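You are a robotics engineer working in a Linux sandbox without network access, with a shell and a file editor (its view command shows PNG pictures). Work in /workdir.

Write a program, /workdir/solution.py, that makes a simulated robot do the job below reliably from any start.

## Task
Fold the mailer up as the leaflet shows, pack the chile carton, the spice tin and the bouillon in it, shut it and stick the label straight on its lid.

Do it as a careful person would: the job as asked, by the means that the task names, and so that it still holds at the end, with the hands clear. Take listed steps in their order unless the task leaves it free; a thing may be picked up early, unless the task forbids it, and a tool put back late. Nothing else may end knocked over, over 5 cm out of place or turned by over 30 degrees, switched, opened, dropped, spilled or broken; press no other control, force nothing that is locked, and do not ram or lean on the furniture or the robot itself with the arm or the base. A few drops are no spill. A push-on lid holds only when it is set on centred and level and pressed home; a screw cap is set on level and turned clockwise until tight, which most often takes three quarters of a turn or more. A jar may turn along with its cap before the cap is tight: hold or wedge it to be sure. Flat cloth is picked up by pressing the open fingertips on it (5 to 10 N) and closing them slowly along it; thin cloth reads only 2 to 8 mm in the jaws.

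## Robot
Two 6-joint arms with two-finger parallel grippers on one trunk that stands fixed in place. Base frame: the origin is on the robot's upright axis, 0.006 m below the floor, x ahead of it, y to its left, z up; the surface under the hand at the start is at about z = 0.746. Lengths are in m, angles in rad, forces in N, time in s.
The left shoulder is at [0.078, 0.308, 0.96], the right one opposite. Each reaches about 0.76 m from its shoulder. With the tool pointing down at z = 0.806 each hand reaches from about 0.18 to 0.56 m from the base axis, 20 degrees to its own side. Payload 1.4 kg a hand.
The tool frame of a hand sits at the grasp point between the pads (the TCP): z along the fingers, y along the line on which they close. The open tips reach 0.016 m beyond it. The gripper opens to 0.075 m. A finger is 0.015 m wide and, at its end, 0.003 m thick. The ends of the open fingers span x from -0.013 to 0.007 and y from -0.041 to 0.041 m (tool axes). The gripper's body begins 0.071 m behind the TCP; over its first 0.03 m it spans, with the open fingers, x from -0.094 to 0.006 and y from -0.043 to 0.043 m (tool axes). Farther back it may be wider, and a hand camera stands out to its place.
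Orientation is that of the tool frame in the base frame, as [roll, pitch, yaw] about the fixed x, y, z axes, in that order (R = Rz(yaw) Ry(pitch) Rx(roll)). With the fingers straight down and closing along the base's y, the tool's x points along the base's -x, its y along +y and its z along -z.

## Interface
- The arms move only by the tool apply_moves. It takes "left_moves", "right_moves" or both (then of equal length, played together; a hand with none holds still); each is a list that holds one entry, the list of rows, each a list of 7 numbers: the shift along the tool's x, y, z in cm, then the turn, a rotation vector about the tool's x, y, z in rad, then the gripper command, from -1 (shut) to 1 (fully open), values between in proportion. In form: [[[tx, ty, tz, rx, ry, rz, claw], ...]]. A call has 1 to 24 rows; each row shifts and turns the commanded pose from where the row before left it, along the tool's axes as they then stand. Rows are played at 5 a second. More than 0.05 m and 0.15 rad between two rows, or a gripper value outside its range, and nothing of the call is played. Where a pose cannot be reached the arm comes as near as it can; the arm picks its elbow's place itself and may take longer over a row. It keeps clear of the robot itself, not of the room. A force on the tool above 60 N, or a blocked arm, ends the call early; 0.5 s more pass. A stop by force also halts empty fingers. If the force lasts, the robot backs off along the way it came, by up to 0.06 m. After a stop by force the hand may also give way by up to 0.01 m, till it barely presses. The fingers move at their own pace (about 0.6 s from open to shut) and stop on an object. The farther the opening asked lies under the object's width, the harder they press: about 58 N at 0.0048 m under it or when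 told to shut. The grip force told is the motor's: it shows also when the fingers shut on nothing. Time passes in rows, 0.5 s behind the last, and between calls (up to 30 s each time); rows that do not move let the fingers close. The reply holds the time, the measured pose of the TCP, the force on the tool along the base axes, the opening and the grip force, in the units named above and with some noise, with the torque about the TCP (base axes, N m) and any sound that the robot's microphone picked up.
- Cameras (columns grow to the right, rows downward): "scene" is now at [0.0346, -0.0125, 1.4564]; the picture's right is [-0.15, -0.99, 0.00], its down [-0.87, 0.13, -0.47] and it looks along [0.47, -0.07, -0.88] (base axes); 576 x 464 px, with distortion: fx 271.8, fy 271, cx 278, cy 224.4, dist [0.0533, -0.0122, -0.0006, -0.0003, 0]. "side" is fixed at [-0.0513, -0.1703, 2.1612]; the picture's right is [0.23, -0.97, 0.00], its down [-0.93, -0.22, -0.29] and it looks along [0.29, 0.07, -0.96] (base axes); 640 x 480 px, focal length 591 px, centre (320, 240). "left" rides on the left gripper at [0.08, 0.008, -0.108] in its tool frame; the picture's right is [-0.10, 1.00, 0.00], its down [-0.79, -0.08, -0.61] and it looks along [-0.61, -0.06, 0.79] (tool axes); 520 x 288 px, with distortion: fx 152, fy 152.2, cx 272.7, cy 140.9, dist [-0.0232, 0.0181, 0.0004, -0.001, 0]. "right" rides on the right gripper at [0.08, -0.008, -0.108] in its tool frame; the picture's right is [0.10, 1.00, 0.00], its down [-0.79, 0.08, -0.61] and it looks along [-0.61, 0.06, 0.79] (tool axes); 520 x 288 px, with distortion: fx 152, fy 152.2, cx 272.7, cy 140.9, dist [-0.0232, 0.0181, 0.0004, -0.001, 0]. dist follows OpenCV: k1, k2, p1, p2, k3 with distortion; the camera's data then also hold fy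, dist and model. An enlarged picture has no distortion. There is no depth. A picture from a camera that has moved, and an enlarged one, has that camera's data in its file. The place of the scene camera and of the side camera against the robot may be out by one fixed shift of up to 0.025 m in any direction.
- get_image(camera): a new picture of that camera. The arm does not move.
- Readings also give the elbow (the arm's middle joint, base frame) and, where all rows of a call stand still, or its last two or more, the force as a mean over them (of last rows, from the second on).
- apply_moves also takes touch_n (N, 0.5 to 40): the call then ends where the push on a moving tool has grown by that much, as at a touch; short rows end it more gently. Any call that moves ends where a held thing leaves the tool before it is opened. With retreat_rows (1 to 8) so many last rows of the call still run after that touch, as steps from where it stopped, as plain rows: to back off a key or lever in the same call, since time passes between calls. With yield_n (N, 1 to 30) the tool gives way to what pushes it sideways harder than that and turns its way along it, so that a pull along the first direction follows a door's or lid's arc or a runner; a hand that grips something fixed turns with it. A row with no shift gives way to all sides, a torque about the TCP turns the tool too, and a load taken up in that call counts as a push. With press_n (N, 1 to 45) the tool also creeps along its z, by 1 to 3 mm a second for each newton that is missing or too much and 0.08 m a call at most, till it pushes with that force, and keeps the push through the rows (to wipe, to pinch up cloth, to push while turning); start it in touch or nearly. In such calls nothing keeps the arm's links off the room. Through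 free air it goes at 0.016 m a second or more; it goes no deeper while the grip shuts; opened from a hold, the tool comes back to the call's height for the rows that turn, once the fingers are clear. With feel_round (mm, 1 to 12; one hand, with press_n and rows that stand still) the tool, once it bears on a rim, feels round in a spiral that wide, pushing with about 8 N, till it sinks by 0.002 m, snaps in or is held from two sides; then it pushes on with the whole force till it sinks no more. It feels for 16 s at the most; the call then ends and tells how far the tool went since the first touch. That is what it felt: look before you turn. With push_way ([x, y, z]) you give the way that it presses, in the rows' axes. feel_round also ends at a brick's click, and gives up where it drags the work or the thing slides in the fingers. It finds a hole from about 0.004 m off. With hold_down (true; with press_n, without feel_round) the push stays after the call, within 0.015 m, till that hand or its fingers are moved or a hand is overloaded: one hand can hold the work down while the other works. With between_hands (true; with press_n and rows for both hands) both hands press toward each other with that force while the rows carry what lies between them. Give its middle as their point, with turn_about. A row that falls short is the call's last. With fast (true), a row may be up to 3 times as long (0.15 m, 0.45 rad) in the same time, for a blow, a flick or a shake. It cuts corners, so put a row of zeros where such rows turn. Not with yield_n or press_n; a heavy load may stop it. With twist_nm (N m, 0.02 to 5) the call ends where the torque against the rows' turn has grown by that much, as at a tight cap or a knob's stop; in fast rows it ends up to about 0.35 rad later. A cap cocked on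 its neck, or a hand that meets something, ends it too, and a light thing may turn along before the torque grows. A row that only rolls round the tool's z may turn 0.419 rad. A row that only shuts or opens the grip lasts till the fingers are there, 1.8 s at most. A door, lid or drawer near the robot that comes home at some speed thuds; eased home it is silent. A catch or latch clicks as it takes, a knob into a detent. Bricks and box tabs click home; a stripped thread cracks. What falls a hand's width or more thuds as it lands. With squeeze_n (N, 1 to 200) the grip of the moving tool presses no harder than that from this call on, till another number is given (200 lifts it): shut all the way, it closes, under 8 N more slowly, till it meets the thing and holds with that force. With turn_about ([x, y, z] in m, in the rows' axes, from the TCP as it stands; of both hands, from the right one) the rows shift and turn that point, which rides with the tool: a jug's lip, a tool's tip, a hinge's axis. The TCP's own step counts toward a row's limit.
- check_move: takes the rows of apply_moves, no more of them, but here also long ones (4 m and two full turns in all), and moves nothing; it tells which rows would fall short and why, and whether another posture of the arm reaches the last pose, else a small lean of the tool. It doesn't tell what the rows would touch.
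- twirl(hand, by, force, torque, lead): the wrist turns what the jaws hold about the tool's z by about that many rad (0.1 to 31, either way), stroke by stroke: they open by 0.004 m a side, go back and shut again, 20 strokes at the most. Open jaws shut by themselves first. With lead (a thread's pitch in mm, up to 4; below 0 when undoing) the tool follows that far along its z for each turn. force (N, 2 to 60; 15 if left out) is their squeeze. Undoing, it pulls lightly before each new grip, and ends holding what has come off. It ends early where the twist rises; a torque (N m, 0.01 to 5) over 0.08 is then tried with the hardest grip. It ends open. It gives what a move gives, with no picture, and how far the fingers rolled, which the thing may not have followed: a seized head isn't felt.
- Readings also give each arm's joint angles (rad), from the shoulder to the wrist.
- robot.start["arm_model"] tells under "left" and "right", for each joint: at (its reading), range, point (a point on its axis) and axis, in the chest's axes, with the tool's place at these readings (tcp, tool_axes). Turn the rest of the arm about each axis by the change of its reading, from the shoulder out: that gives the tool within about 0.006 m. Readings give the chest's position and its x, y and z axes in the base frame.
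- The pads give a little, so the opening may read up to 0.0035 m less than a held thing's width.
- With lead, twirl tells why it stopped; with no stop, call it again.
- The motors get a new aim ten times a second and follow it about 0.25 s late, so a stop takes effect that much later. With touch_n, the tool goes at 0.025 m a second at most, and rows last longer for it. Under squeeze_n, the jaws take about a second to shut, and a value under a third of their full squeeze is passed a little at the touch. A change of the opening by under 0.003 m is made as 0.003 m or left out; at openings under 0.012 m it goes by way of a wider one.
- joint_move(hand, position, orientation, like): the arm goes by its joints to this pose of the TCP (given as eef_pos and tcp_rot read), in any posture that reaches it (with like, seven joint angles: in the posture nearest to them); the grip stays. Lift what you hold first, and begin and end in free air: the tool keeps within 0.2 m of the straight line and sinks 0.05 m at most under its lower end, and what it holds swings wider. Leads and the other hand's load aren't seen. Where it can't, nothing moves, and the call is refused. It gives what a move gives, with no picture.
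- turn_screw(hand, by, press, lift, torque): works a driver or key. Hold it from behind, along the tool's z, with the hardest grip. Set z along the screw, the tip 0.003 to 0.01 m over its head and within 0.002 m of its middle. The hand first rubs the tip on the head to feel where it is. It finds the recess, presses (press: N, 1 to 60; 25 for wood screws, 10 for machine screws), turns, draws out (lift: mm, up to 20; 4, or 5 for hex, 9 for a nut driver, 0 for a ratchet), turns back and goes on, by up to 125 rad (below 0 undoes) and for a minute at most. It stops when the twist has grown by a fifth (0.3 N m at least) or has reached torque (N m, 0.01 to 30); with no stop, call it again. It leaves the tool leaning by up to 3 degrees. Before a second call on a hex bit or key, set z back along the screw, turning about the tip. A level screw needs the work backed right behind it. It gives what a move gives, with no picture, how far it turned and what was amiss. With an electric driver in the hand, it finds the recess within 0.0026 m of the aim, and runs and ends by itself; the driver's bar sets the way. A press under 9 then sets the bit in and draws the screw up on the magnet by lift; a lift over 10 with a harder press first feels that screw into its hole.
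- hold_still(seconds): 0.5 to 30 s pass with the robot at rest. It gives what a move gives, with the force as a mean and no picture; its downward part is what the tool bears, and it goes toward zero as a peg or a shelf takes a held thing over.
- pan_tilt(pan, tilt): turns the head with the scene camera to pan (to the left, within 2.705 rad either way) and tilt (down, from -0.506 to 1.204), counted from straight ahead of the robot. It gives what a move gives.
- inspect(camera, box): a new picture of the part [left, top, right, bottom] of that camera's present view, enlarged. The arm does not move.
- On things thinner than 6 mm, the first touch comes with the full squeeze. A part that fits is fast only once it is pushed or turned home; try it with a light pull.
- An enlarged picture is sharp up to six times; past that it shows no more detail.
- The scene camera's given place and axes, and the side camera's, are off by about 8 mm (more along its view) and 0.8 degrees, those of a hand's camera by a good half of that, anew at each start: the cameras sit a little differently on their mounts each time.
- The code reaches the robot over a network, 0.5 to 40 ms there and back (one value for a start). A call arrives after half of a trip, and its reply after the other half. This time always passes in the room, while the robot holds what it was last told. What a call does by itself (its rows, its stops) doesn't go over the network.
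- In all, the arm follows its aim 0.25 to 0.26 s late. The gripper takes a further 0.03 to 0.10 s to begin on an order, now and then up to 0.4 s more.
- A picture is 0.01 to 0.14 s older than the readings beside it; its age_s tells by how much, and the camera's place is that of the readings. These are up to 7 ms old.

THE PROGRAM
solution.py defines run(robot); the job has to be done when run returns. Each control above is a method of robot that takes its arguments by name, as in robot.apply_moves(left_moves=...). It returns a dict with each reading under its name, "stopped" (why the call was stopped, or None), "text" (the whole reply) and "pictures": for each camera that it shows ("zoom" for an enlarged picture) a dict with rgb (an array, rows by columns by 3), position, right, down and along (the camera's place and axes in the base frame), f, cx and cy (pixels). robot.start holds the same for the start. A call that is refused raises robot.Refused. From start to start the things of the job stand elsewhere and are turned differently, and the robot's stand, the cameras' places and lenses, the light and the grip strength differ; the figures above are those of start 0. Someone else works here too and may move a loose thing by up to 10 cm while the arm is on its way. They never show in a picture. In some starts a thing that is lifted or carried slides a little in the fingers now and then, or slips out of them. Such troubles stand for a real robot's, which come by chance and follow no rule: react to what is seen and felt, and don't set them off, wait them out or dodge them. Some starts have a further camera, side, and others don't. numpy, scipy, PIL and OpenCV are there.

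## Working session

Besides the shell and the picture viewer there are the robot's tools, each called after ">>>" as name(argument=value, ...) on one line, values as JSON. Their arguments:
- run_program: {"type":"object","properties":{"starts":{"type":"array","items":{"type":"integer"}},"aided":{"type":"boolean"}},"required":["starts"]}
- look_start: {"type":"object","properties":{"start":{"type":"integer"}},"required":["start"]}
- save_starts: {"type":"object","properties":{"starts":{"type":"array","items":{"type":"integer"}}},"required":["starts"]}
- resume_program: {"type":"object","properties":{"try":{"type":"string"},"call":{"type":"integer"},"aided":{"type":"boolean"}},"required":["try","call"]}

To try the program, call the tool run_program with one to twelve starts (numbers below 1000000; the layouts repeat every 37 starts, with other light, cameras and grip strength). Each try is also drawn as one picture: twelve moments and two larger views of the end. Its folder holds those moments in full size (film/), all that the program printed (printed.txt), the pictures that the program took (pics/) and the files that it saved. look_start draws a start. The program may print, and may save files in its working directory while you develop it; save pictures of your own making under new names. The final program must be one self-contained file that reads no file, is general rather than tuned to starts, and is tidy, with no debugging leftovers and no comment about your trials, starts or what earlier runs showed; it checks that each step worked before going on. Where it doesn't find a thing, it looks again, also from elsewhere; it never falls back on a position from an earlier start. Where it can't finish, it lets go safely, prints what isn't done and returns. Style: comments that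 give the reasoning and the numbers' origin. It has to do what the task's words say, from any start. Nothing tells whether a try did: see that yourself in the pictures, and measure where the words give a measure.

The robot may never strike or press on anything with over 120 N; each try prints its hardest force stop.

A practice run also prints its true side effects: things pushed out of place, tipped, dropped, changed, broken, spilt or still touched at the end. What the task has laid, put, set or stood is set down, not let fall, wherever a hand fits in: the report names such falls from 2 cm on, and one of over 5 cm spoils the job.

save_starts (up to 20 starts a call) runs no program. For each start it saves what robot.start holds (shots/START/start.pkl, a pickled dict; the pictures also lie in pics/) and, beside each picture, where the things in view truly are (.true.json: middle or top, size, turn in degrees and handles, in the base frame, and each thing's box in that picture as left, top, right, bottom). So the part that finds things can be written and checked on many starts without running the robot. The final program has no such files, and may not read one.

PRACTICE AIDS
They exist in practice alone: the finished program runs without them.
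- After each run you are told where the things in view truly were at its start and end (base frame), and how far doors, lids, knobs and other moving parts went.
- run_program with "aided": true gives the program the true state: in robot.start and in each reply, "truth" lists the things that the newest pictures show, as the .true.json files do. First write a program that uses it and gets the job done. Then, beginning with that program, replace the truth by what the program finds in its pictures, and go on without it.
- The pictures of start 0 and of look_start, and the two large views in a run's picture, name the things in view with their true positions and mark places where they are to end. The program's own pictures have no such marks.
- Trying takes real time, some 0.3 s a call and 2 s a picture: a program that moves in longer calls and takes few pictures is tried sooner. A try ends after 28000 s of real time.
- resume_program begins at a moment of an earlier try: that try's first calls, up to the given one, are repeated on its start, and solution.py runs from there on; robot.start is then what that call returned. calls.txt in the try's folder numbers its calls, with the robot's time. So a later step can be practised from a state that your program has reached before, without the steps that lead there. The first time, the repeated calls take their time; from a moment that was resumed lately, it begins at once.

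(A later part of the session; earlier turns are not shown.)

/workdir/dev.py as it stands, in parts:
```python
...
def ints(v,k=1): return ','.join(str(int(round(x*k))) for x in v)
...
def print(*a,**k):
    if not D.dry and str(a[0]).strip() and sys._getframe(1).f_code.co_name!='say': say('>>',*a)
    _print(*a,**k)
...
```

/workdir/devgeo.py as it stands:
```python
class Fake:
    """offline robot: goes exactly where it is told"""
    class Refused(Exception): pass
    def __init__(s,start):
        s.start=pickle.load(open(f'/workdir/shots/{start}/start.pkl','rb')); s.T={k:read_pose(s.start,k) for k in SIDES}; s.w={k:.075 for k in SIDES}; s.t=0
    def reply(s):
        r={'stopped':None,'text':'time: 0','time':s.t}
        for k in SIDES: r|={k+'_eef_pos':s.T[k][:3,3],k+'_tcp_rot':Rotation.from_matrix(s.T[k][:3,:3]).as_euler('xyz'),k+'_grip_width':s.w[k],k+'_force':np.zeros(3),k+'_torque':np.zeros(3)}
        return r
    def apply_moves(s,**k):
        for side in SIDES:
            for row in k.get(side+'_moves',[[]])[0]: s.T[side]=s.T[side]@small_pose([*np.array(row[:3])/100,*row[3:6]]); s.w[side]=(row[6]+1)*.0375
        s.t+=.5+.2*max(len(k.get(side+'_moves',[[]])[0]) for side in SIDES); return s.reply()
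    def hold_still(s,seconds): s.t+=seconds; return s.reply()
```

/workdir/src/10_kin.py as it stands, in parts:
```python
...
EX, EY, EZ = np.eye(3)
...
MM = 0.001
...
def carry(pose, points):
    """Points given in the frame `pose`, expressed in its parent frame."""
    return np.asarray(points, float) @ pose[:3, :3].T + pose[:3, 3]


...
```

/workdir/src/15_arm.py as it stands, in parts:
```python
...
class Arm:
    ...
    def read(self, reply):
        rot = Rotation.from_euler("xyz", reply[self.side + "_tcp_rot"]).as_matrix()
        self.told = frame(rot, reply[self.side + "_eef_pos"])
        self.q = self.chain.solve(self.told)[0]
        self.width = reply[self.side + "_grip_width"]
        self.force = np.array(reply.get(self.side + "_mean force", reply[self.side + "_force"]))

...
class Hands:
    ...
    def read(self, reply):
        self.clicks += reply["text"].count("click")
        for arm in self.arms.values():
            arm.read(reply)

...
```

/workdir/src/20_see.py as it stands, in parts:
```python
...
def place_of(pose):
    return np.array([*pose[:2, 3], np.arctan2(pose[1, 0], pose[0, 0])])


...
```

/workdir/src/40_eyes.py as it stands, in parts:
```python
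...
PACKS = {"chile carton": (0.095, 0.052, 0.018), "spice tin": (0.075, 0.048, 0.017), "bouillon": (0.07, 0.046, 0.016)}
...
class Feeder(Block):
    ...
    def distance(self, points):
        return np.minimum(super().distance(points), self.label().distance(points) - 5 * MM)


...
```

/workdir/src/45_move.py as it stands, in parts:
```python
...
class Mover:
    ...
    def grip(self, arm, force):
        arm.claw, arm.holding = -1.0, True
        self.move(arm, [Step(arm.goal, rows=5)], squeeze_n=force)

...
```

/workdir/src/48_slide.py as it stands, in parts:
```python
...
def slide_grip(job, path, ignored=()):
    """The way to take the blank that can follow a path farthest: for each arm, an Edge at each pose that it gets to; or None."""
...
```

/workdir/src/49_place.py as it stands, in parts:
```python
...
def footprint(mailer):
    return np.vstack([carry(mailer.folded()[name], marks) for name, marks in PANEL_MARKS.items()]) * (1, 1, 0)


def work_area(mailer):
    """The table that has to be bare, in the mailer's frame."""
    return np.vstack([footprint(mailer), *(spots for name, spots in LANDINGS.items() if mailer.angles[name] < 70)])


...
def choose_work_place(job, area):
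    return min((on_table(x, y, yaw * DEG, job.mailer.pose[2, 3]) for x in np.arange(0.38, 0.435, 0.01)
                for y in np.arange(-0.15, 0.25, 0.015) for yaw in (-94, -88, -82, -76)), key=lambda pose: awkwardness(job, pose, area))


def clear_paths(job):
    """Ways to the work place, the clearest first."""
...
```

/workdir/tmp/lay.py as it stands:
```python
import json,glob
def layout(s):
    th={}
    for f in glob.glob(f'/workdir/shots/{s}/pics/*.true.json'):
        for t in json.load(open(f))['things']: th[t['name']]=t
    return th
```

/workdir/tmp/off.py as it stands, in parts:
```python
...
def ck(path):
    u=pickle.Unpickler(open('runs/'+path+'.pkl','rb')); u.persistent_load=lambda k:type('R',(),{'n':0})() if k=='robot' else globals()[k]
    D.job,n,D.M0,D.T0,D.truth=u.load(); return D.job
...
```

```bash
cd /workdir && cat dev.py | head -150
```

```text
# ---------------------------------------------------------------- dev helpers
import pickle, os, time, sys, io, traceback
from PIL import Image
cv2.setNumThreads(1)
np.set_printoptions(precision=4, suppress=True, linewidth=170)
class D:
    job=None; T0=None; M0=None; k=0; out=None; truth={}; seen={}; dry=False; use_truth=False; quiet=False; keep=True; t0=time.process_time()
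def say(*a,loud=False):
    t=' '.join(' '.join(str(x) for x in a).split())
    if D.dry or loud: print(t)
    if not D.dry:
        D.out=D.out or open('log.txt','w'); D.out.write(t+'\n'); D.out.flush()
def extra(r): return [l for l in r['text'].split('\n') if l and not l.startswith(('time:','left_','right_','chest ','head pan','stops so far')) and 'joints allow' not in l]
class Rec:
    def __init__(s, robot, n=0):
        s.r = robot; s.start = robot.start; s.Refused = robot.Refused; s.n = n; s.last = robot.start; s.note(s.start)
    def note(s,r):
        if 'time' in r: s.time=r['time']
        for t in r.get('truth',()): D.truth[t['name']]=t|{'n':s.n}
    def __getattr__(s, name):
        def f(**k):
            try: r = getattr(s.r, name)(**k)
            except s.Refused as e: say('!! refused',s.n,name,e); raise
            if name=='check_move': return r
            s.n += 1; s.last = r; s.note(r); e=extra(r)
            if e and name not in ('get_image','inspect','pan_tilt'): say('!!',s.n,where(),*e)
            return r
        return f
def where():
    f=sys._getframe(1)
    while f and ('job' not in f.f_locals or f.f_code.co_name[0]=='<'): f=f.f_back
    return f.f_code.co_name if f else ''
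SHORT={'front wall':'F','back wall':'B','lid':'lid','tuck flap':'tuck'}
for _s in SIDES:
    for _a,_b in (('front ear','fe'),('back ear','be'),('outer wall','o'),('wall top','t'),('inner wall','i'),('lid wing','w')): SHORT[_s+' '+_a]=_s[0].upper()+_b
def read_pose(r,s): return frame(Rotation.from_euler('xyz',r[s+'_tcp_rot']).as_matrix(), r[s+'_eef_pos'])
def ints(v,k=1): return ','.join(str(int(round(x*k))) for x in v)
def changed(k,v):
    if isinstance(v,str) and D.seen.get(k)==v or not isinstance(v,str) and abs(D.seen.get(k,0)-v)<(1 if abs(v)<4 else 2.5): return False
    D.seen[k]=v; return True
def tru():
    t=D.truth; out=[]
    for n in ('mailer',*PACKS,'label','label feeder'):
        if n in t:
            m=t[n]; M=f"{n.split()[-1][:3].upper()}{ints(m['centre'],1000)}/{m['yaw']:.0f}/{m['tilt']}"
            if changed(n,M): out.append(M)
    return ' '.join(out+[f"{b}{t['mailer '+a]['now']:.{int(abs(t['mailer '+a]['now'])<4)}f}" for a,b in SHORT.items() if 'mailer '+a in t and changed(b,t['mailer '+a]['now'])])
def TM():
    t=D.truth; c=np.array(t['mailer']['centre']); a=[t['mailer']['yaw']*DEG]
    for n,o in (('right outer wall',0),('left outer wall',np.pi),('back wall',-np.pi/2),('front wall',np.pi/2)):
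        if t.get('mailer '+n,{}).get('n')==t['mailer']['n']: d=t['mailer '+n]['pivot']-c; a.append(a[0]+wrap(np.arctan2(d[1],d[0])+o-a[0]))
    return frame(turn(EZ,np.mean(a)),c)
def true_pose(n):
    t=D.truth[n]; return D.M0@inverse(D.T0)@(TM() if n=='mailer' else frame(turn(EZ,t['yaw']*DEG),t['centre']))
def show(tag,arms):
    j=D.job; M=j.mailer.pose; f=lambda T:carry(inverse(M),T[:3,3])*1000; r=j.hands.robot
    say(r.n,tag,*[f"{a.side[0]}{ints(f(a.goal))} e{ints(f(a.pose)-f(a.goal))} f{ints(a.force@M[:3,:3])}"+(f" w{a.width*1000:.1f}/{r.last[a.side+'_grip_force']:.0f}" if a.width>.001 and r.last.get(a.side+'_grip_force',0)>1.5 else '') for a in arms],'|',tru())
def save_pic(rgb,name=None):
    im=np.ascontiguousarray(rgb); n=D.job.hands.robot.n; cv2.putText(im,str(n),(5,25),0,.8,(255,255,0),2); D.k+=1; Image.fromarray(im).save(name or f's{D.k:02d}.png')
def snap(arm=None,at=(0,20,30),w=260):
    j=D.job; v=j.eyes.view(arm,None if arm and w==260 else carry(j.mailer.pose,np.array(at)*MM)+w*MM*BALL); save_pic(np.uint8(np.clip(v.rgb*220,0,255)))
def hook(owner,name):
    def deco(f):
        old=getattr(owner,name) if owner else globals()[name]; g=lambda *a,**k:f(old,*a,**k)
        setattr(owner,name,g) if owner else globals().__setitem__(name,g)
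    return deco
@hook(Hands,'move')
def _(old,s,paths,**k):
    st=old(s,paths,**k)
    if not D.dry and (st or not k.get('by_joints')): show(where(),paths)
    elif not D.dry and (t:=tru()): say(s.robot.n,where(),'travel |',t)
    return st
@hook(Mover,'plan')
def _(old,s,m,beside=None):
    t=time.process_time(); c=old(s,m,beside)
    if m.free and c>8 and (D.dry or not D.quiet): say('plan',m.arm.side[0],getattr(m.make,'func',m.make).__qualname__.replace('.<locals>.make',''),' '.join(f'{k}={v:.2g}' if abs(v)<1 else f'{k}={v:.0f}' for k,v in m.settings.items()),'|',*[f'{SHORT.get(k,k)}:{v:.0f}' for k,v in s.strains(m.arm,m.steps(),m.touch,beside).items() if v>1],f'({time.process_time()-t:.0f}s)')
    return c
@hook(Mover,'easiest')
def _(old,s,ms):
    D.quiet=True; c,m=old(s,ms); D.quiet=False
    if not D.dry and c>5: say('easiest',m.arm.side[0],getattr(m.make,'func',m.make).__qualname__.split('.')[0],ints(m.settings.values()),*[f'{SHORT.get(k,k)}:{v:.0f}' for k,v in s.strains(m.arm,m.steps(),m.touch).items() if v>1])
    return c,m
@hook(None,'choose_work_place')
def _(old,*a): T=old(*a); t=ints(place_of(T)*(100,100,1/DEG)); changed('place',t) and say('place',t); return T
_print=print
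def print(*a,**k):
    if not D.dry and str(a[0]).strip() and sys._getframe(1).f_code.co_name!='say': say('>>',*a)
    _print(*a,**k)
@hook(Mover,'clear_way')
def _(old,s,arm,pose,o):
    w=old(s,arm,pose,o); S=s.way_strains(arm,[arm.aim,*w,arm.roughly(pose)[0]],o)
    if S.max()>max(S[0],S[-1])+5 or S.max()>30: say('travel strain',where(),arm.side[0],ints([S[0],S.max(),S[-1]]),*[f'{SHORT.get(k,k)}:{v:.0f}' for k,v in s.strains(arm,[Step(pose,opening=o)]).items() if v>9])
    return w
D.lags={}
@hook(Mover,'travel')
def _(old,s,arm,*a,**k):
    old(s,arm,*a,**k)
    if k.get('rest',0)>=2 and not D.dry: D.lags.setdefault(arm.side,[]).append((arm.chain.solve(arm.command)[0]-arm.q,arm.way,arm.q,arm.weight_torques(arm.q))); pickle.dump(D.lags,open('lags.pkl','wb'))
@hook(Job,'recheck')
def _(old,s,name,camera=None,*a,**k):
    ok=old(s,name,camera,*a,**k); e=''
    if ok and name in D.truth and D.M0 is not None: T=s.room.things[name].pose; G=inverse(true_pose(name))@T; e=f'err {ints(G[:3,3],1000)}/{wrap(place_of(G)[2]/DEG,180):.0f}'
    if not D.dry: say(s.hands.robot.n,'recheck',name,camera and camera.side,ok,f'{D.match:.2f}',e)
    return ok
@hook(None,'likeness')
def _(old,*a): D.match=old(*a); return D.match
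@hook(None,'seek_leaflet')
def _(old,*a): r=old(*a); say('leaflet',f'{r[0]:.2f}',ints(r[1].pose[:3,3],1000)); return r
@hook(None,'fit_errors')
def _(old,shots,*a):
    M=old(shots,*a); say('calibrated on',len(shots),'shots')
    if 'mailer' in D.truth: D.M0,D.T0=M,TM(); say('gauge',ints(place_of(inverse(D.T0)@M)*(1000,1000,1/DEG)),round((M-D.T0)[2,3]*1000))
    return M
@hook(None,'fit_mailer')
def _(old,views,mailer,creases,unsure):
    t=time.process_time(); match,seen=old(views,mailer,creases,unsure); n=D.job.hands.robot.n; e=[]; true=None
    if D.M0 is not None and D.job.room.slack==0 and D.truth['mailer']['n']>n-len(views):
        true=Mailer(true_pose('mailer'),{k:D.truth['mailer '+k]['now'] for k in SHORT if 'mailer '+k in D.truth}); g=place_of(inverse(true.pose)@seen.pose)*(1000,1000,1/DEG)
        if np.abs(g*(1,1,3)).max()>1.5: e.append(f'{g[0]:.1f},{g[1]:.1f}/{g[2]:.1f}')
        tot=lambda m,k:m.angles[k]+m.angles[k.replace('inner wall','wall top')]*('inner' in k)
        e+=[f'{SHORT[k]}{tot(true,k):.0f}{tot(seen,k)-tot(true,k):+.0f}' for k in creases if abs(tot(seen,k)-tot(true,k))>(2 if 'wall' in k else 4)]
    if e or match<.93: say(n,'look',f'{match:.2f}',*e)
    if true is None: say(n,'seen',f'{match:.2f}',ints(place_of(seen.pose)*(1000,1000,1/DEG)),*[f'{SHORT[k]}{seen.angles[k]:.0f}' for k in creases if changed('s'+k,seen.angles[k])])
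    if D.keep:
        d=[dict(view.__dict__,rgb=cv2.imencode('.png',np.uint8(np.round(view.rgb*(view.white+1))))[1],open=cv2.imencode('.png',np.uint8(view.open*255))[1]) for view in views]
        pickle.dump((d,mailer.__dict__,creases,unsure,true and true.__dict__),open(f'look{n:03d}.pkl','wb'))
    if D.use_truth and true:
        for k in SIDES: true.angles[k+' wall top']=true.angles[k+' inner wall']=(true.angles[k+' wall top']+true.angles[k+' inner wall'])/2
        return 1,true
    return match,seen
class _P(pickle.Pickler):
    def persistent_id(s,o):
        if isinstance(o,Rec): return 'robot'
        if isinstance(o,type) and globals().get(o.__name__) is o and o is not Rotation: return o.__name__
def checkpoint(name):
    j=D.job; r=j.hands.robot
    for v in j.eyes.whole.values(): v.rgb=v.open=None
    if not D.dry: _P(open(name+'.pkl','wb')).dump((j,r.n,D.M0,D.T0,D.truth))
    say(f'== {name} call {r.n} t{r.time:.0f} cpu{time.process_time()-D.t0:.0f}')
def begin(robot,path=None):
    r=Rec(robot)
    if not path: D.job=Job(r); return D.job
    u=pickle.Unpickler(open('/workdir/runs/'+path+'.pkl','rb')); u.persistent_load=lambda k:r if k=='robot' else globals()[k]
    D.job,r.n,D.M0,D.T0,t=u.load(); D.truth=t|D.truth; D.job.__dict__.setdefault('seen_angles',dict(D.job.mailer.angles)); D.job.__dict__.setdefault('hiding',[grid_mm((-85,85),(-50,55),(0,22))]*('packing' in path or 'lid_flaps' in path)); return D.job
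def phases(job,*fs):
    try:
        for f in fs: f(job); checkpoint(f.__name__)
    except Exception: say('FAIL',repr(sys.exc_info()[1]),*[f'{f.name}:{f.lineno}' for f in traceback.extract_tb(sys.exc_info()[2]) if f.name[0] not in '_<'][-5:])
    try: snap()
    except Exception: pass
```

```bash
cd /workdir && W=170 ./lq 12 101 200 | grep -v "recheck.*True" | uniq | head -40; echo; W=170 ./lq 25 244 300 | grep -v "recheck.*True" | head -40
```

```text
== getting_ready call 101 t116 cpu8
place 38,13,-82
114 picked_up l204,-200,5 e1,1,1 f0,0,1 |
115 picked_up l204,-200,5 e1,0,1 f0,0,1 w47.6/13 |
116 picked_up l204,-200,30 e1,2,-2 f0,1,-2 w47.6/13 |
118 set_aside l199,-294,4 e1,0,3 f0,0,1 w47.6/13 |
119 set_aside l199,-294,89 e1,-3,-3 f1,1,-2 |
122 recheck spice tin None None 0.00
123 recheck spice tin right False 0.55
124 recheck spice tin None None 0.00
126 recheck spice tin None None 0.00
128 recheck spice tin left None 0.00
130 recheck spice tin right None 0.00
138 slide_blank l-50,-115,10 e-1,-1,3 f0,-1,1 r-50,286,11 e2,3,-1 f0,0,1 |
142 slide_blank l-50,-114,1 e1,1,5 f-1,-3,9 r-50,285,2 e1,7,1 f0,0,7 |
143 slide_blank l-50,-110,10 e-2,7,0 f-2,-6,-2 w39.2/2 r-50,281,11 e0,3,-2 f0,5,-3 w72.4/3 | MAI436,183,735/134/1 lid1.0
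145 slide_blank l208,-52,10 e0,6,0 f2,-3,-1 w39.1/2 r-117,166,11 e-1,-4,2 f-2,6,0 w72.2/2 | MAI298,251,735/-169/1 B1.7
146 slide_blank l218,-59,43 e-3,-4,3 f0,0,-2 r-127,173,44 e2,0,-2 f1,1,-2 | MAI297,252,733/-169/0
147 insist l-50,-122,73 e-5,0,3 f0,0,0 | B-0.0
149 insist r-50,293,74 e-1,-2,-1 f0,0,0 |
155 slide_blank l-118,-111,10 e1,2,1 f0,0,1 r-52,302,10 e0,0,-1 f0,0,1 |
159 slide_blank l-118,-110,1 e-2,-1,3 f3,1,4 r-53,302,1 e0,0,3 f1,1,7 |
160 slide_blank l-117,-106,10 e3,1,-3 f-2,-5,-2 w39.2/2 r-53,297,10 e0,1,-2 f0,4,-2 w40.5/2 | MAI294,248,734/-168/1
161 slide_blank l24,-136,10 e-12,-7,-2 f-2,-5,-2 w39.2/2 r-108,250,10 e2,-5,3 f3,5,1 | MAI227,234,734/-143/1 Lfe1.5
162 slide_blank l28,-148,43 e-4,-3,-1 f0,0,-2 r-112,261,43 e-1,-3,-1 f0,0,-1 | MAI227,234,733/-143/0 Lfe0.0
163 insist l-119,-118,73 e-6,-1,0 f0,0,0 |
165 insist r-51,309,73 e-2,-2,0 f0,-1,0 |
169 slide_blank travel | Ro-1.2
171 slide_blank l-134,215,11 e1,2,-1 f0,0,1 r131,215,10 e2,0,-2 f2,0,1 |
175 slide_blank l-134,215,2 e0,2,1 f-1,2,6 r131,215,1 e1,0,4 f3,4,10 |
176 slide_blank l-129,215,11 e5,2,-2 f-5,0,-2 w33.2/2 r126,215,10 e3,2,0 f5,0,-2 w40.5/2 | MAI226,235,734/-144/1
178 slide_blank l-178,158,11 e21,11,6 f3,-3,1 r11,329,10 e-19,-13,9 f4,-1,1 | MAI198,259,733/-140/0 lid0.0 Rw1.3
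179 slide_blank l-187,150,44 e3,2,0 f0,0,-2 r20,337,43 e1,-3,-3 f-3,-1,-1 |
180 insist l-141,215,74 e3,-2,1 f0,0,-2 |
182 insist r138,215,73 e-2,0,-3 f-1,1,-1 |
184 look 0.69 48.4,81.7/32.5
>> While trying to bring the mailer within reach: no two opposite edges are within reach.
FAIL Trouble('could not bring the mailer within reach') phases:2821 front_wall:2296 making_room:1889 insist:1410

246 recheck chile carton None None 0.00
253 drag l-16,-70,38 e-2,-8,-3 f1,0,2 |
254 drag l-16,-70,38 e1,-2,-4 f0,0,1 w2.2/32 | MAI406,160,737/-91/0
255 drag l-15,-81,85 e-1,-1,1 f0,0,-2 | MAI403,161,737/-91/0 F83
256 insist l-15,-74,115 e1,3,3 f1,0,-2 |
264 drag l-16,-72,38 e-2,-7,-2 f0,0,2 |
265 drag l-16,-72,38 e1,-3,-2 f0,0,2 w2.5/33 | MAI400,160,737/-92/0
266 drag l-14,-80,84 e-1,0,2 f0,1,-1 | MAI400,160,737/-91/0
267 insist l-15,-79,114 e2,3,3 f0,0,-1 |
275 drag l-16,-72,38 e-2,-8,-3 f0,-1,2 |
276 drag l-16,-72,38 e0,-3,-3 f0,0,2 w2.2/32 | MAI396,160,737/-92/0
277 drag l-14,-78,84 e-1,0,1 f0,0,-2 | MAI397,160,737/-91/0
278 insist l-15,-80,114 e2,4,2 f0,0,-2 |
286 drag l-16,-73,37 e-3,-7,-3 f1,0,1 |
287 drag l-16,-73,37 e0,-2,-2 f0,0,1 w2.4/33 | MAI395,160,737/-92/0
288 drag l-15,-76,84 e-2,0,1 f0,0,-2 | MAI398,160,737/-91/0
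289 insist l-15,-81,114 e1,4,3 f0,0,-1 |
297 drag l-16,-73,37 e-2,-8,-3 f1,-1,1 |
298 drag l-16,-73,37 e1,-3,-2 f1,0,1 w2.4/32 | MAI394,159,737/-92/0
299 drag l-15,-77,84 e-1,-1,1 f0,0,-1 | MAI395,160,737/-91/0
300 insist l-15,-82,114 e2,4,3 f0,0,-2 |
```

```bash
cd /workdir && ls runs/082_start12 runs/082_start12/film | head -50 | tr '\n' ' '; cat src/35_plan.py
```

```text
runs/082_start12: calls.txt film film.png getting_ready.pkl lags.pkl log.txt look009.pkl look086.pkl look092.pkl look121.pkl look137.pkl look151.pkl look154.pkl look167.pkl look170.pkl look184.pkl look186.pkl look187.pkl look188.pkl look189.pkl look190.pkl look191.pkl pics printed.txt s01.png solution.py  runs/082_start12/film: 00_0s.png 01_7s.png 02_32s.png 03_52s.png 04_79s.png 05_108s.png 06_117s.png 07_135s.png 08_160s.png 09_196s.png 10_248s.png 11_325s.png # ------------------------------------------------------------- keeping clear

def hand_surface():
    """Points (m) all over a shut hand and its camera, and for each the finger it moves with (-1, 1; 0 for none)."""
    points = []
    for back in (1, 8, 16, 26, 36, 46, 54, 64, 76):        # each finger is a plate with one straight and one slanting edge
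        slant, thick = np.interp(back, (0, 54, 64), (-6, -58, -94)), np.interp(back, (0, 16, 66), (2.3, 5.5, 25))
        points += [(x, side * y, -back, side) for x in np.linspace(slant, 6, int((6 - slant) / 13) + 2)
                   for side in (-1, 1) for y in (0, thick)]
    points += [(x, y, -back, 0) for back in (87, 102, 117) for x in np.linspace(-95, 5, 8) for y in np.linspace(-44, 44, 7)
               if back == 87 or abs(y) == 44 or x in (-95, 5)]
    points += [(x, y, -back, 0) for x in (68, 85, 102) for y in (-28, -9, 9, 28) for back in (116, 135, 155)]
    points += [(x, y, -130, 0) for x in (20, 36, 52) for y in (-15, 15)]
    return np.array(points)[:, :3] * MM, np.array(points)[:, 3:] * EY / 2


HAND_POINTS, HAND_SPREAD = hand_surface()
FINGERS = [np.flatnonzero(side * HAND_SPREAD[:, 1] > 0) for side in (-1, 1)]
# Balls cover each arm, for keeping the two apart; they were sized to agree with check_move. These (tool axes) are
# those of the two fingers, the gripper's body, its camera and, the last two, its motors.
HAND_BALLS = np.array([(0, 1, 0), (0, -1, 0), (-25, 1, -40), (-25, -1, -40), (-75, 19, -75), (-75, -19, -75), (-10, 16, -80),
                       (-10, -16, -80), (86, 0, -125), (36, 0, -120), (-44, 0, -130), (-45, 0, -175)]) * MM
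BALL_SPREAD = np.outer([1, -1] * 3 + [0] * 6, EY / 2)
BALL_RADII = np.array([11, 11, 32, 32, 27, 27, 31, 31, 24, 20, 34, 34, 49, 31, 39, 32, 65, 58]) * MM
GRIPPER_BALLS, ARM_BALLS = slice(10), slice(10, None)


def arm_balls(arm, q, opening=0):
    """The middles of the balls round the hand, the wrist's two motors, the forearm and the elbow's motor."""
    tool, (_, _, elbow, pitch, yaw, _), axes = arm.chain.links(q)
    forearm = turn(axes[2], 0.24) @ (elbow - pitch)     # it runs past the elbow, 60 mm off its axis
    return np.vstack([carry(tool, HAND_BALLS + opening * BALL_SPREAD), pitch, yaw + 0.85 * (yaw - carry(tool, arm.chain.wrist)),
                      pitch + np.outer((0.19, 0.48, 0.86), forearm), elbow - 0.03 * axes[2]])


def ball_gaps(balls, others, real):
    """Each ball's gap to the other arm in any of some postures. The robot itself lets the two grippers meet, so between
    those only real postures count. For the rest it refuses under 25 mm: these gaps are counted short, to be safe."""
    gaps = np.linalg.norm(balls[:, None] - others[:, None], axis=-1).min(0, initial=1) - BALL_RADII - BALL_RADII[:, None] - 0.011
    gaps[GRIPPER_BALLS, GRIPPER_BALLS] += 0.011 if real else 1
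    return gaps.min(1)


def sides_of(corners):
    """Outward normals of a convex polygon's sides, and their distances from the origin."""
    corners = corners[:, :2]
    runs = np.roll(corners, -1, axis=0) - corners
    normals = runs[:, ::-1] * (1, -1) / np.linalg.norm(runs, axis=1, keepdims=True)
    normals *= np.sign(np.sum((corners - corners.mean(0)) * normals, axis=1, keepdims=True))
    return normals, np.sum(corners * normals, axis=1)


PANEL_SIDES = {name: sides_of(panel[3]) for name, panel in PANELS.items()}
PANEL_DOTS = {name: np.array([dot for dot in grid_mm(range(-220, 235, 24), range(-120, 317, 24)) if np.all(normals @ dot[:2] < offsets)]).reshape(-1, 3)
              for name, (normals, offsets) in PANEL_SIDES.items()}


CUBE = grid_mm(*[(-1000, 1000)] * 3)


class Block:
    """A box-shaped thing: its pose and half its size."""

    def __init__(self, pose, size):
        self.pose, self.half = pose, np.divide(size, 2)

    def corners(self, wider=0):
        return carry(self.pose, CUBE * (self.half + wider))

    def distance(self, points):
        beyond = np.abs(carry(inverse(self.pose), points)) - self.half
        return np.linalg.norm(np.maximum(beyond, 0), axis=-1) + np.minimum(beyond.max(-1), 0)


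class Flap:
    """A panel of the mailer where it stands."""

    def __init__(self, name, pose):
        self.name, self.back = name, inverse(pose)

    def distance(self, points):
        """The points start with a hand's. Card is thin, so a finger that has points on both sides counts as through."""
        local, (normals, offsets) = carry(self.back, points), PANEL_SIDES[self.name]
        beside, above = (local[:, :2] @ normals.T - offsets).max(1), local[:, 2]
        gaps = np.hypot(np.maximum(beside, 0), above)
        for finger in FINGERS if gaps.min() < 10 * MM else ():
            facing = finger[beside[finger] < 0]
            if len(facing) and above[facing].min() < 0 < above[facing].max():
                through = facing[above[facing] * (above[facing].max() + above[facing].min()) <= 0]
                gaps[through] = -np.minimum(gaps[through], -beside[through])
        return gaps - CARD / 2


def raised_flaps(mailer, folds=None):
    frames = mailer.folded(folds)
    return [Flap(name, mailer.pose @ frames[name]) for name, panel in PANELS.items()
            if mailer.pose[2, 2] < 0.99 or max(panel[3] @ frames[name][2, :3]) + frames[name][2, 3] > 8 * MM]


# Seen face on and far from the floor, the open lid's parts are known only to about 14 mm.
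LID_PARTS = {"lid", "tuck flap", "left lid wing", "right lid wing"}

# The plate that carries the arms juts out over the table. The hands also stay out from under it.
PLATE = Block(frame(pos=(0, 0, 0.82)), (0.32, 1.1, 0.2))


def shortfall(gaps, wanted):
    """By how many mm the nearest gap is under the wanted one; further such gaps add a little, to show the way out."""
    short = np.maximum(wanted - gaps / MM, 0)
    return short.max(initial=0) + 0.03 * short.sum()


class Room:
    """All that the arms have to keep clear of."""

    def __init__(self, mailer, table):
        self.mailer, self.table, self.things = mailer, table, {}
        self.slack = 0.025      # how much farther to keep from things as long as the arms' errors are unknown
        self.caution = 0.0      # and how much farther from the robot itself, once it has refused a move

    def body_strains(self, balls, others, real=True):
        """`others` are the other arm's balls in its real postures and in its commanded ones."""
        kind, apart = "" if real else "pushing ", np.minimum(ball_gaps(balls, others[0], real), ball_gaps(balls, others[1], False))
        return {kind + "plate": shortfall(PLATE.distance(balls) - BALL_RADII - self.caution, 17),
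                kind + "arm": shortfall(apart - self.caution, 22)}

    def strains(self, arm, pose, q, opening, flaps, others, touch={}, load=NO_LOAD):
        """How much (about mm) a hand's pose and its arm's posture lack of the wanted gaps.
        `touch` tells for things and flaps how many mm of the fingers may touch them."""
        balls, radii = arm_balls(arm, q, opening), BALL_RADII[ARM_BALLS]
        hand = np.vstack([HAND_POINTS + opening * HAND_SPREAD, load])
        points = np.vstack([carry(pose, hand), balls[ARM_BALLS]])
        sizes = np.append(np.zeros(len(hand)), radii)
        behind = np.concatenate([-HAND_POINTS[:, 2] / MM, np.zeros(len(load)), np.full(len(radii), 200)])
        out = self.body_strains(balls, others)
        out["table"] = shortfall((points[:, 2] - sizes)[behind > 40] - self.table, 12)
        for name, thing in [*self.things.items(), *((flap.name, flap) for flap in flaps)]:
            slack = self.slack + (name in LID_PARTS and LID_PARTS.isdisjoint(touch)) * 0.014
            gaps, beyond = thing.distance(points) - sizes - slack, behind - touch.get(name, -50)
            if gaps.min() < 8 * MM:
                out[name] = max(out.get(name, 0), shortfall(gaps[beyond > 0], np.minimum(beyond[beyond > 0] / 7, 8)))
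        return out


def reluctance(free, settings):
    """A small cost for settings that are not the preferred ones."""
    return 4 * sum(((settings[name] - preferred) / (most - least)) ** 2 for name, (preferred, least, most) in free.items())


def search(cost, free, start=None):
    """The values of the `free` settings, each (preferred, least, most), that cost least: a pattern search from
    the preferred ones, and from random ones as long as these leave a real strain."""
    preferred, low, high = np.array(list(free.values()), float).reshape(-1, 3).T
    span, random = high - low, np.random.default_rng(0)

    def total(values):
        settings = dict(zip(free, values))
        return cost(settings) + reluctance(free, settings)

    def descend(values):
        least = total(values)
        for share in (0.2, 0.1, 0.05, 0.025):
            moved = least > 0.3
            while moved:
                moved = False
                for change in np.vstack([np.diag(span), -np.diag(span)]) * share:
                    tried = np.clip(values + change, low, high)
                    if (tried != values).any() and (worth := total(tried)) < least - 0.02:
                        values, least, moved = tried, worth, True
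        return least, values

    least, best = descend(preferred if start is None else np.array([start[name] for name in free]))
    for _ in range(2):
        if least > 7:
            worth, values = descend(min(random.uniform(low, high, (40, len(span))), key=total))
            if worth < least:
                least, best = worth, values
    return dict(zip(free, best))
```

View /workdir/runs/082_start12/film.png

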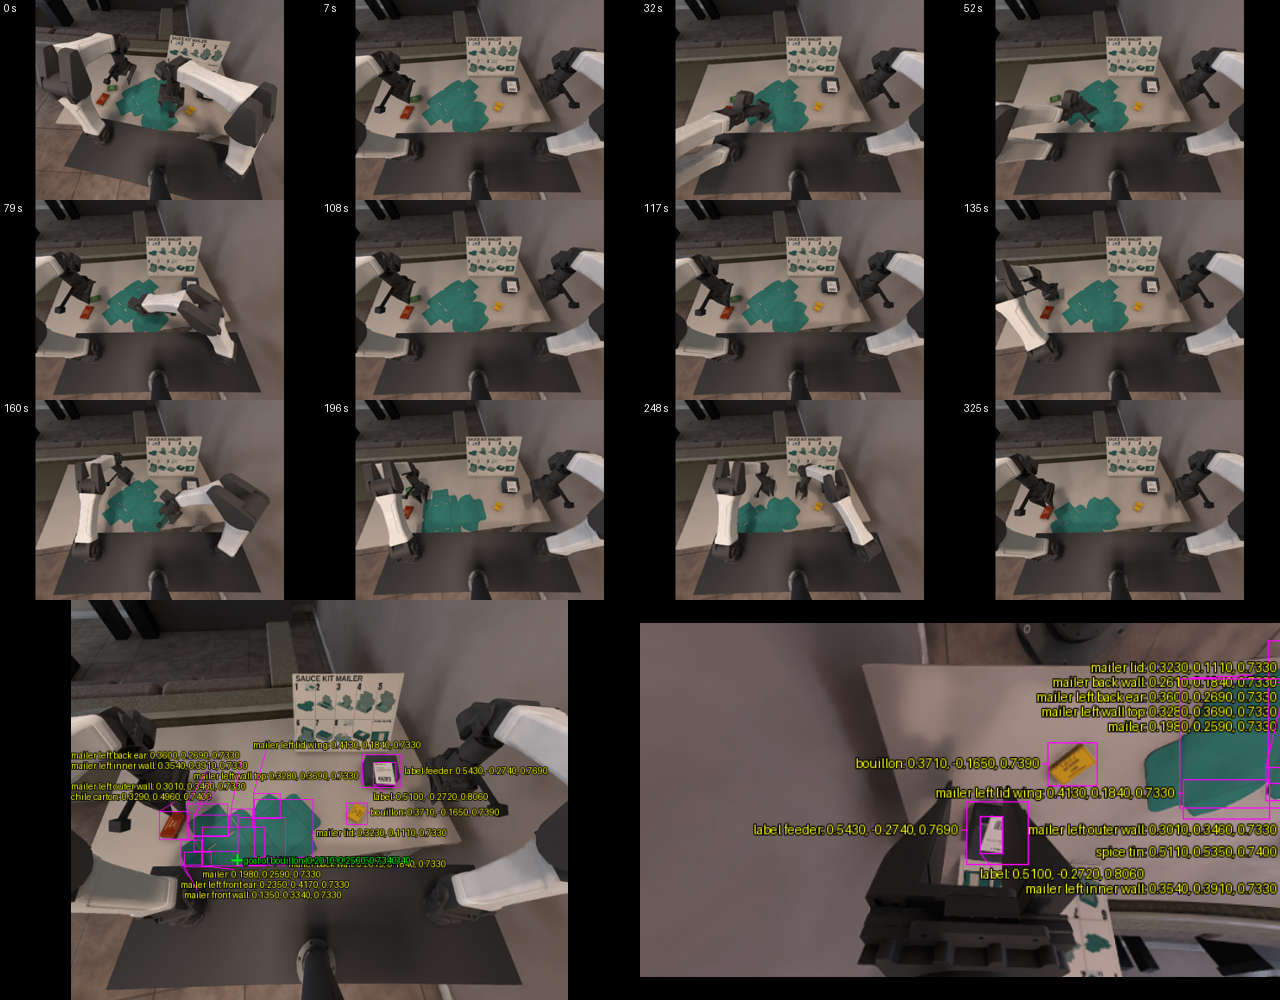

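```bash
cd /workdir && cat tmp/off.py | head -40; cat > tmp/c1.py <<'E'
exec(open('tmp/hdr.py').read()); exec(open('tmp/off.py').read())
job=ck('082_start12/getting_ready')
area=work_area(job.mailer); job.work_place=choose_work_place(job,area)
print(place_of(job.mailer.pose)*(1,1,57.3), {k:(place_of(t.pose)*(1,1,57.3)).round(2).tolist() for k,t in job.room.things.items()})
marks=footprint(job.mailer)+5*MM*EZ
for path in clear_paths(job)[:15]:
    pts=np.vstack([carry(p,marks) for p in path[1:]])
    g=[];p=path
    while len(p)>1 and (grip:=slide_grip(job,p,ignored=PACKS)):
        g.append(len(grip[job.left])); p=p[len(grip[job.left])-1:]
    print(len(path),ints(place_of(path[len(path)//2])*(1000,1000,57)),'minx',round(pts[:,0].min(),3),{k[:5]:int(t.distance(pts).min()*1000) for k,t in job.room.things.items() if k not in PACKS},g,len(p))
E
timeout 560 python3 tmp/c1.py 2>&1 | tail -20
```

```text
import glob,os,json
os.chdir('/workdir'); os.environ['OMP_NUM_THREADS']=os.environ['OPENBLAS_NUM_THREADS']='1'
exec(compile(''.join(open(f).read() for f in sorted(glob.glob('src/[0-9]*.py'))+['dev.py']),'<src>','exec'))
D.dry=True; D.keep=False
def ck(path):
    u=pickle.Unpickler(open('runs/'+path+'.pkl','rb')); u.persistent_load=lambda k:type('R',(),{'n':0})() if k=='robot' else globals()[k]
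    D.job,n,D.M0,D.T0,D.truth=u.load(); return D.job
def pic(f):
    d=json.load(open(f[:-4]+'.json')); d['rgb']=np.array(Image.open(f).convert('RGB')); return d
def lookf(f):
    d,m,creases,unsure,true=pickle.load(open(f,'rb')); vs=[]
    for d in d if isinstance(d,list) else [d]:
        v=View.__new__(View); v.__dict__=d; vs.append(v)
        v.rgb=(cv2.imdecode(d['rgb'],1)/(v.white+1)).astype(np.float32); v.open=cv2.imdecode(d['open'],0)/np.float32(255)
    return vs,Mailer(**m),creases,unsure,true and Mailer(**true)
def over(v,*masks):
    im=np.uint8(np.clip(v.rgb*210*(0.6+0.4*v.open[...,None]),0,255)).copy()
    for m,c in zip(masks,((255,0,0),(255,255,0),(0,0,255))): cv2.drawContours(im,cv2.findContours(np.uint8(m>.5),cv2.RETR_LIST,cv2.CHAIN_APPROX_NONE)[0],-1,c,1)
    return im
Traceback (most recent call last):
  File "/workdir/tmp/c1.py", line 3, in <module>
    area=work_area(job.mailer); job.work_place=choose_work_place(job,area)
                                               ~~~~~~~~~~~~~~~~~^^^^^^^^^^
RecursionError: maximum recursion depth exceeded
```

```bash
cd /workdir && W=170 ./lq 19 230 330 | grep -v "recheck.*True" | uniq | head -50
```

```text
place 41,4,-88
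238 start_back_wall r30,-69,40 e-2,-1,-1 f0,0,1 |
239 start_back_wall r30,-69,40 e-2,0,-2 f0,0,1 w2.5/31 | MAI396,58,733/-86/0
240 start_back_wall r44,-60,77 e5,-3,-3 f1,-2,0 w2.5/31 | MAI402,43,773/-86/12 F84 Ro3.3
242 start_back_wall l-80,235,51 e4,3,7 f1,-4,1 |
243 start_back_wall r22,-78,84 e-1,2,5 f0,0,-1 l-80,224,73 e1,3,3 f0,-3,2 | MAI403,46,744/-88/9 F87 Lw1.7 Ro0.6
245 hold r0,10,3 e0,0,6 f2,-1,4 | MAI405,48,737/-88/3 B8 lid4 Lw5
246 hold r0,10,3 e6,-8,-10 f2,-2,25 | MAI405,48,733/-88/0 B12
247 look 0.98 B12+3 lid6-4 Lw7-7
249 start_back_wall l-166,168,89 e0,4,-1 f-1,3,-3 | B26 lid0.4 Lw10
250 insist l-166,168,119 e0,4,3 f-1,2,-2 | MAI405,49,733/-88/0
253 insist r-2,7,33 e-2,3,4 f0,0,-1 |
257 look 0.98 -0.4,0.8/0.5
270 picked_up l-290,66,5 e-1,-5,-4 f0,-1,5 |
271 picked_up l-290,66,5 e-2,-1,-4 f0,0,5 w47.9/12 |
272 picked_up l-290,66,30 e-1,-3,-10 f0,0,-2 w47.9/12 |
274 set_aside l-367,37,4 e2,-2,-3 f0,0,4 w47.9/12 |
275 set_aside l-367,37,89 e2,4,-6 f-1,0,-1 |
279 look 0.98 -0.2,0.8/0.5
284 drag l-16,-69,38 e-2,-8,-11 f1,0,1 |
285 drag l-16,-69,38 e2,-2,-11 f0,0,2 w2.2/33 | MAI403,48,733/-88/0
286 drag l-22,-73,85 e-2,0,-7 f0,0,-1 | MAI402,49,733/-88/0
287 insist l-15,-73,115 e2,3,-5 f0,1,-2 |
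291 look 0.98 Rbe1-4
294 look 0.98 Rbe1-4
295 drag l-15,-71,38 e-5,-10,-9 f0,0,0 |
296 drag l-15,-71,38 e-1,-2,-8 f0,0,2 w2.2/34 | MAI399,47,733/-89/0 F84
297 drag l-21,-73,84 e-1,-2,-7 f-1,0,-2 | MAI400,50,733/-89/0
298 insist l-15,-76,114 e3,2,-6 f0,1,-1 |
302 look 0.98 Rbe1-4
305 look 0.98 Rbe1-4
306 drag l-16,-71,38 e-4,-8,-13 f0,0,1 |
307 drag l-16,-71,38 e1,-1,-12 f0,0,2 w2.2/33 | MAI398,49,733/-89/0
308 drag l-19,-74,84 e-2,-2,-7 f0,0,-2 | MAI399,50,733/-89/0
309 insist l-15,-78,114 e2,2,-7 f0,0,-1 |
317 drag l-16,-72,38 e-4,-8,-11 f0,0,0 |
318 drag l-16,-72,38 e1,-1,-10 f0,0,2 w2.2/33 | MAI396,49,733/-90/0 F81
319 drag l-18,-75,84 e-1,-2,-7 f0,0,-1 | MAI398,49,733/-90/0
320 insist l-15,-80,114 e3,0,-3 f1,1,-1 |
324 look 0.98 Rbe1-4
328 drag l-16,-73,37 e-4,-9,-12 f0,0,1 |
329 drag l-16,-73,37 e1,-1,-11 f1,0,2 w2.2/33 | MAI395,48,733/-90/0
330 drag l-19,-76,84 e0,-1,-8 f0,0,-1 | MAI399,49,733/-90/0
```

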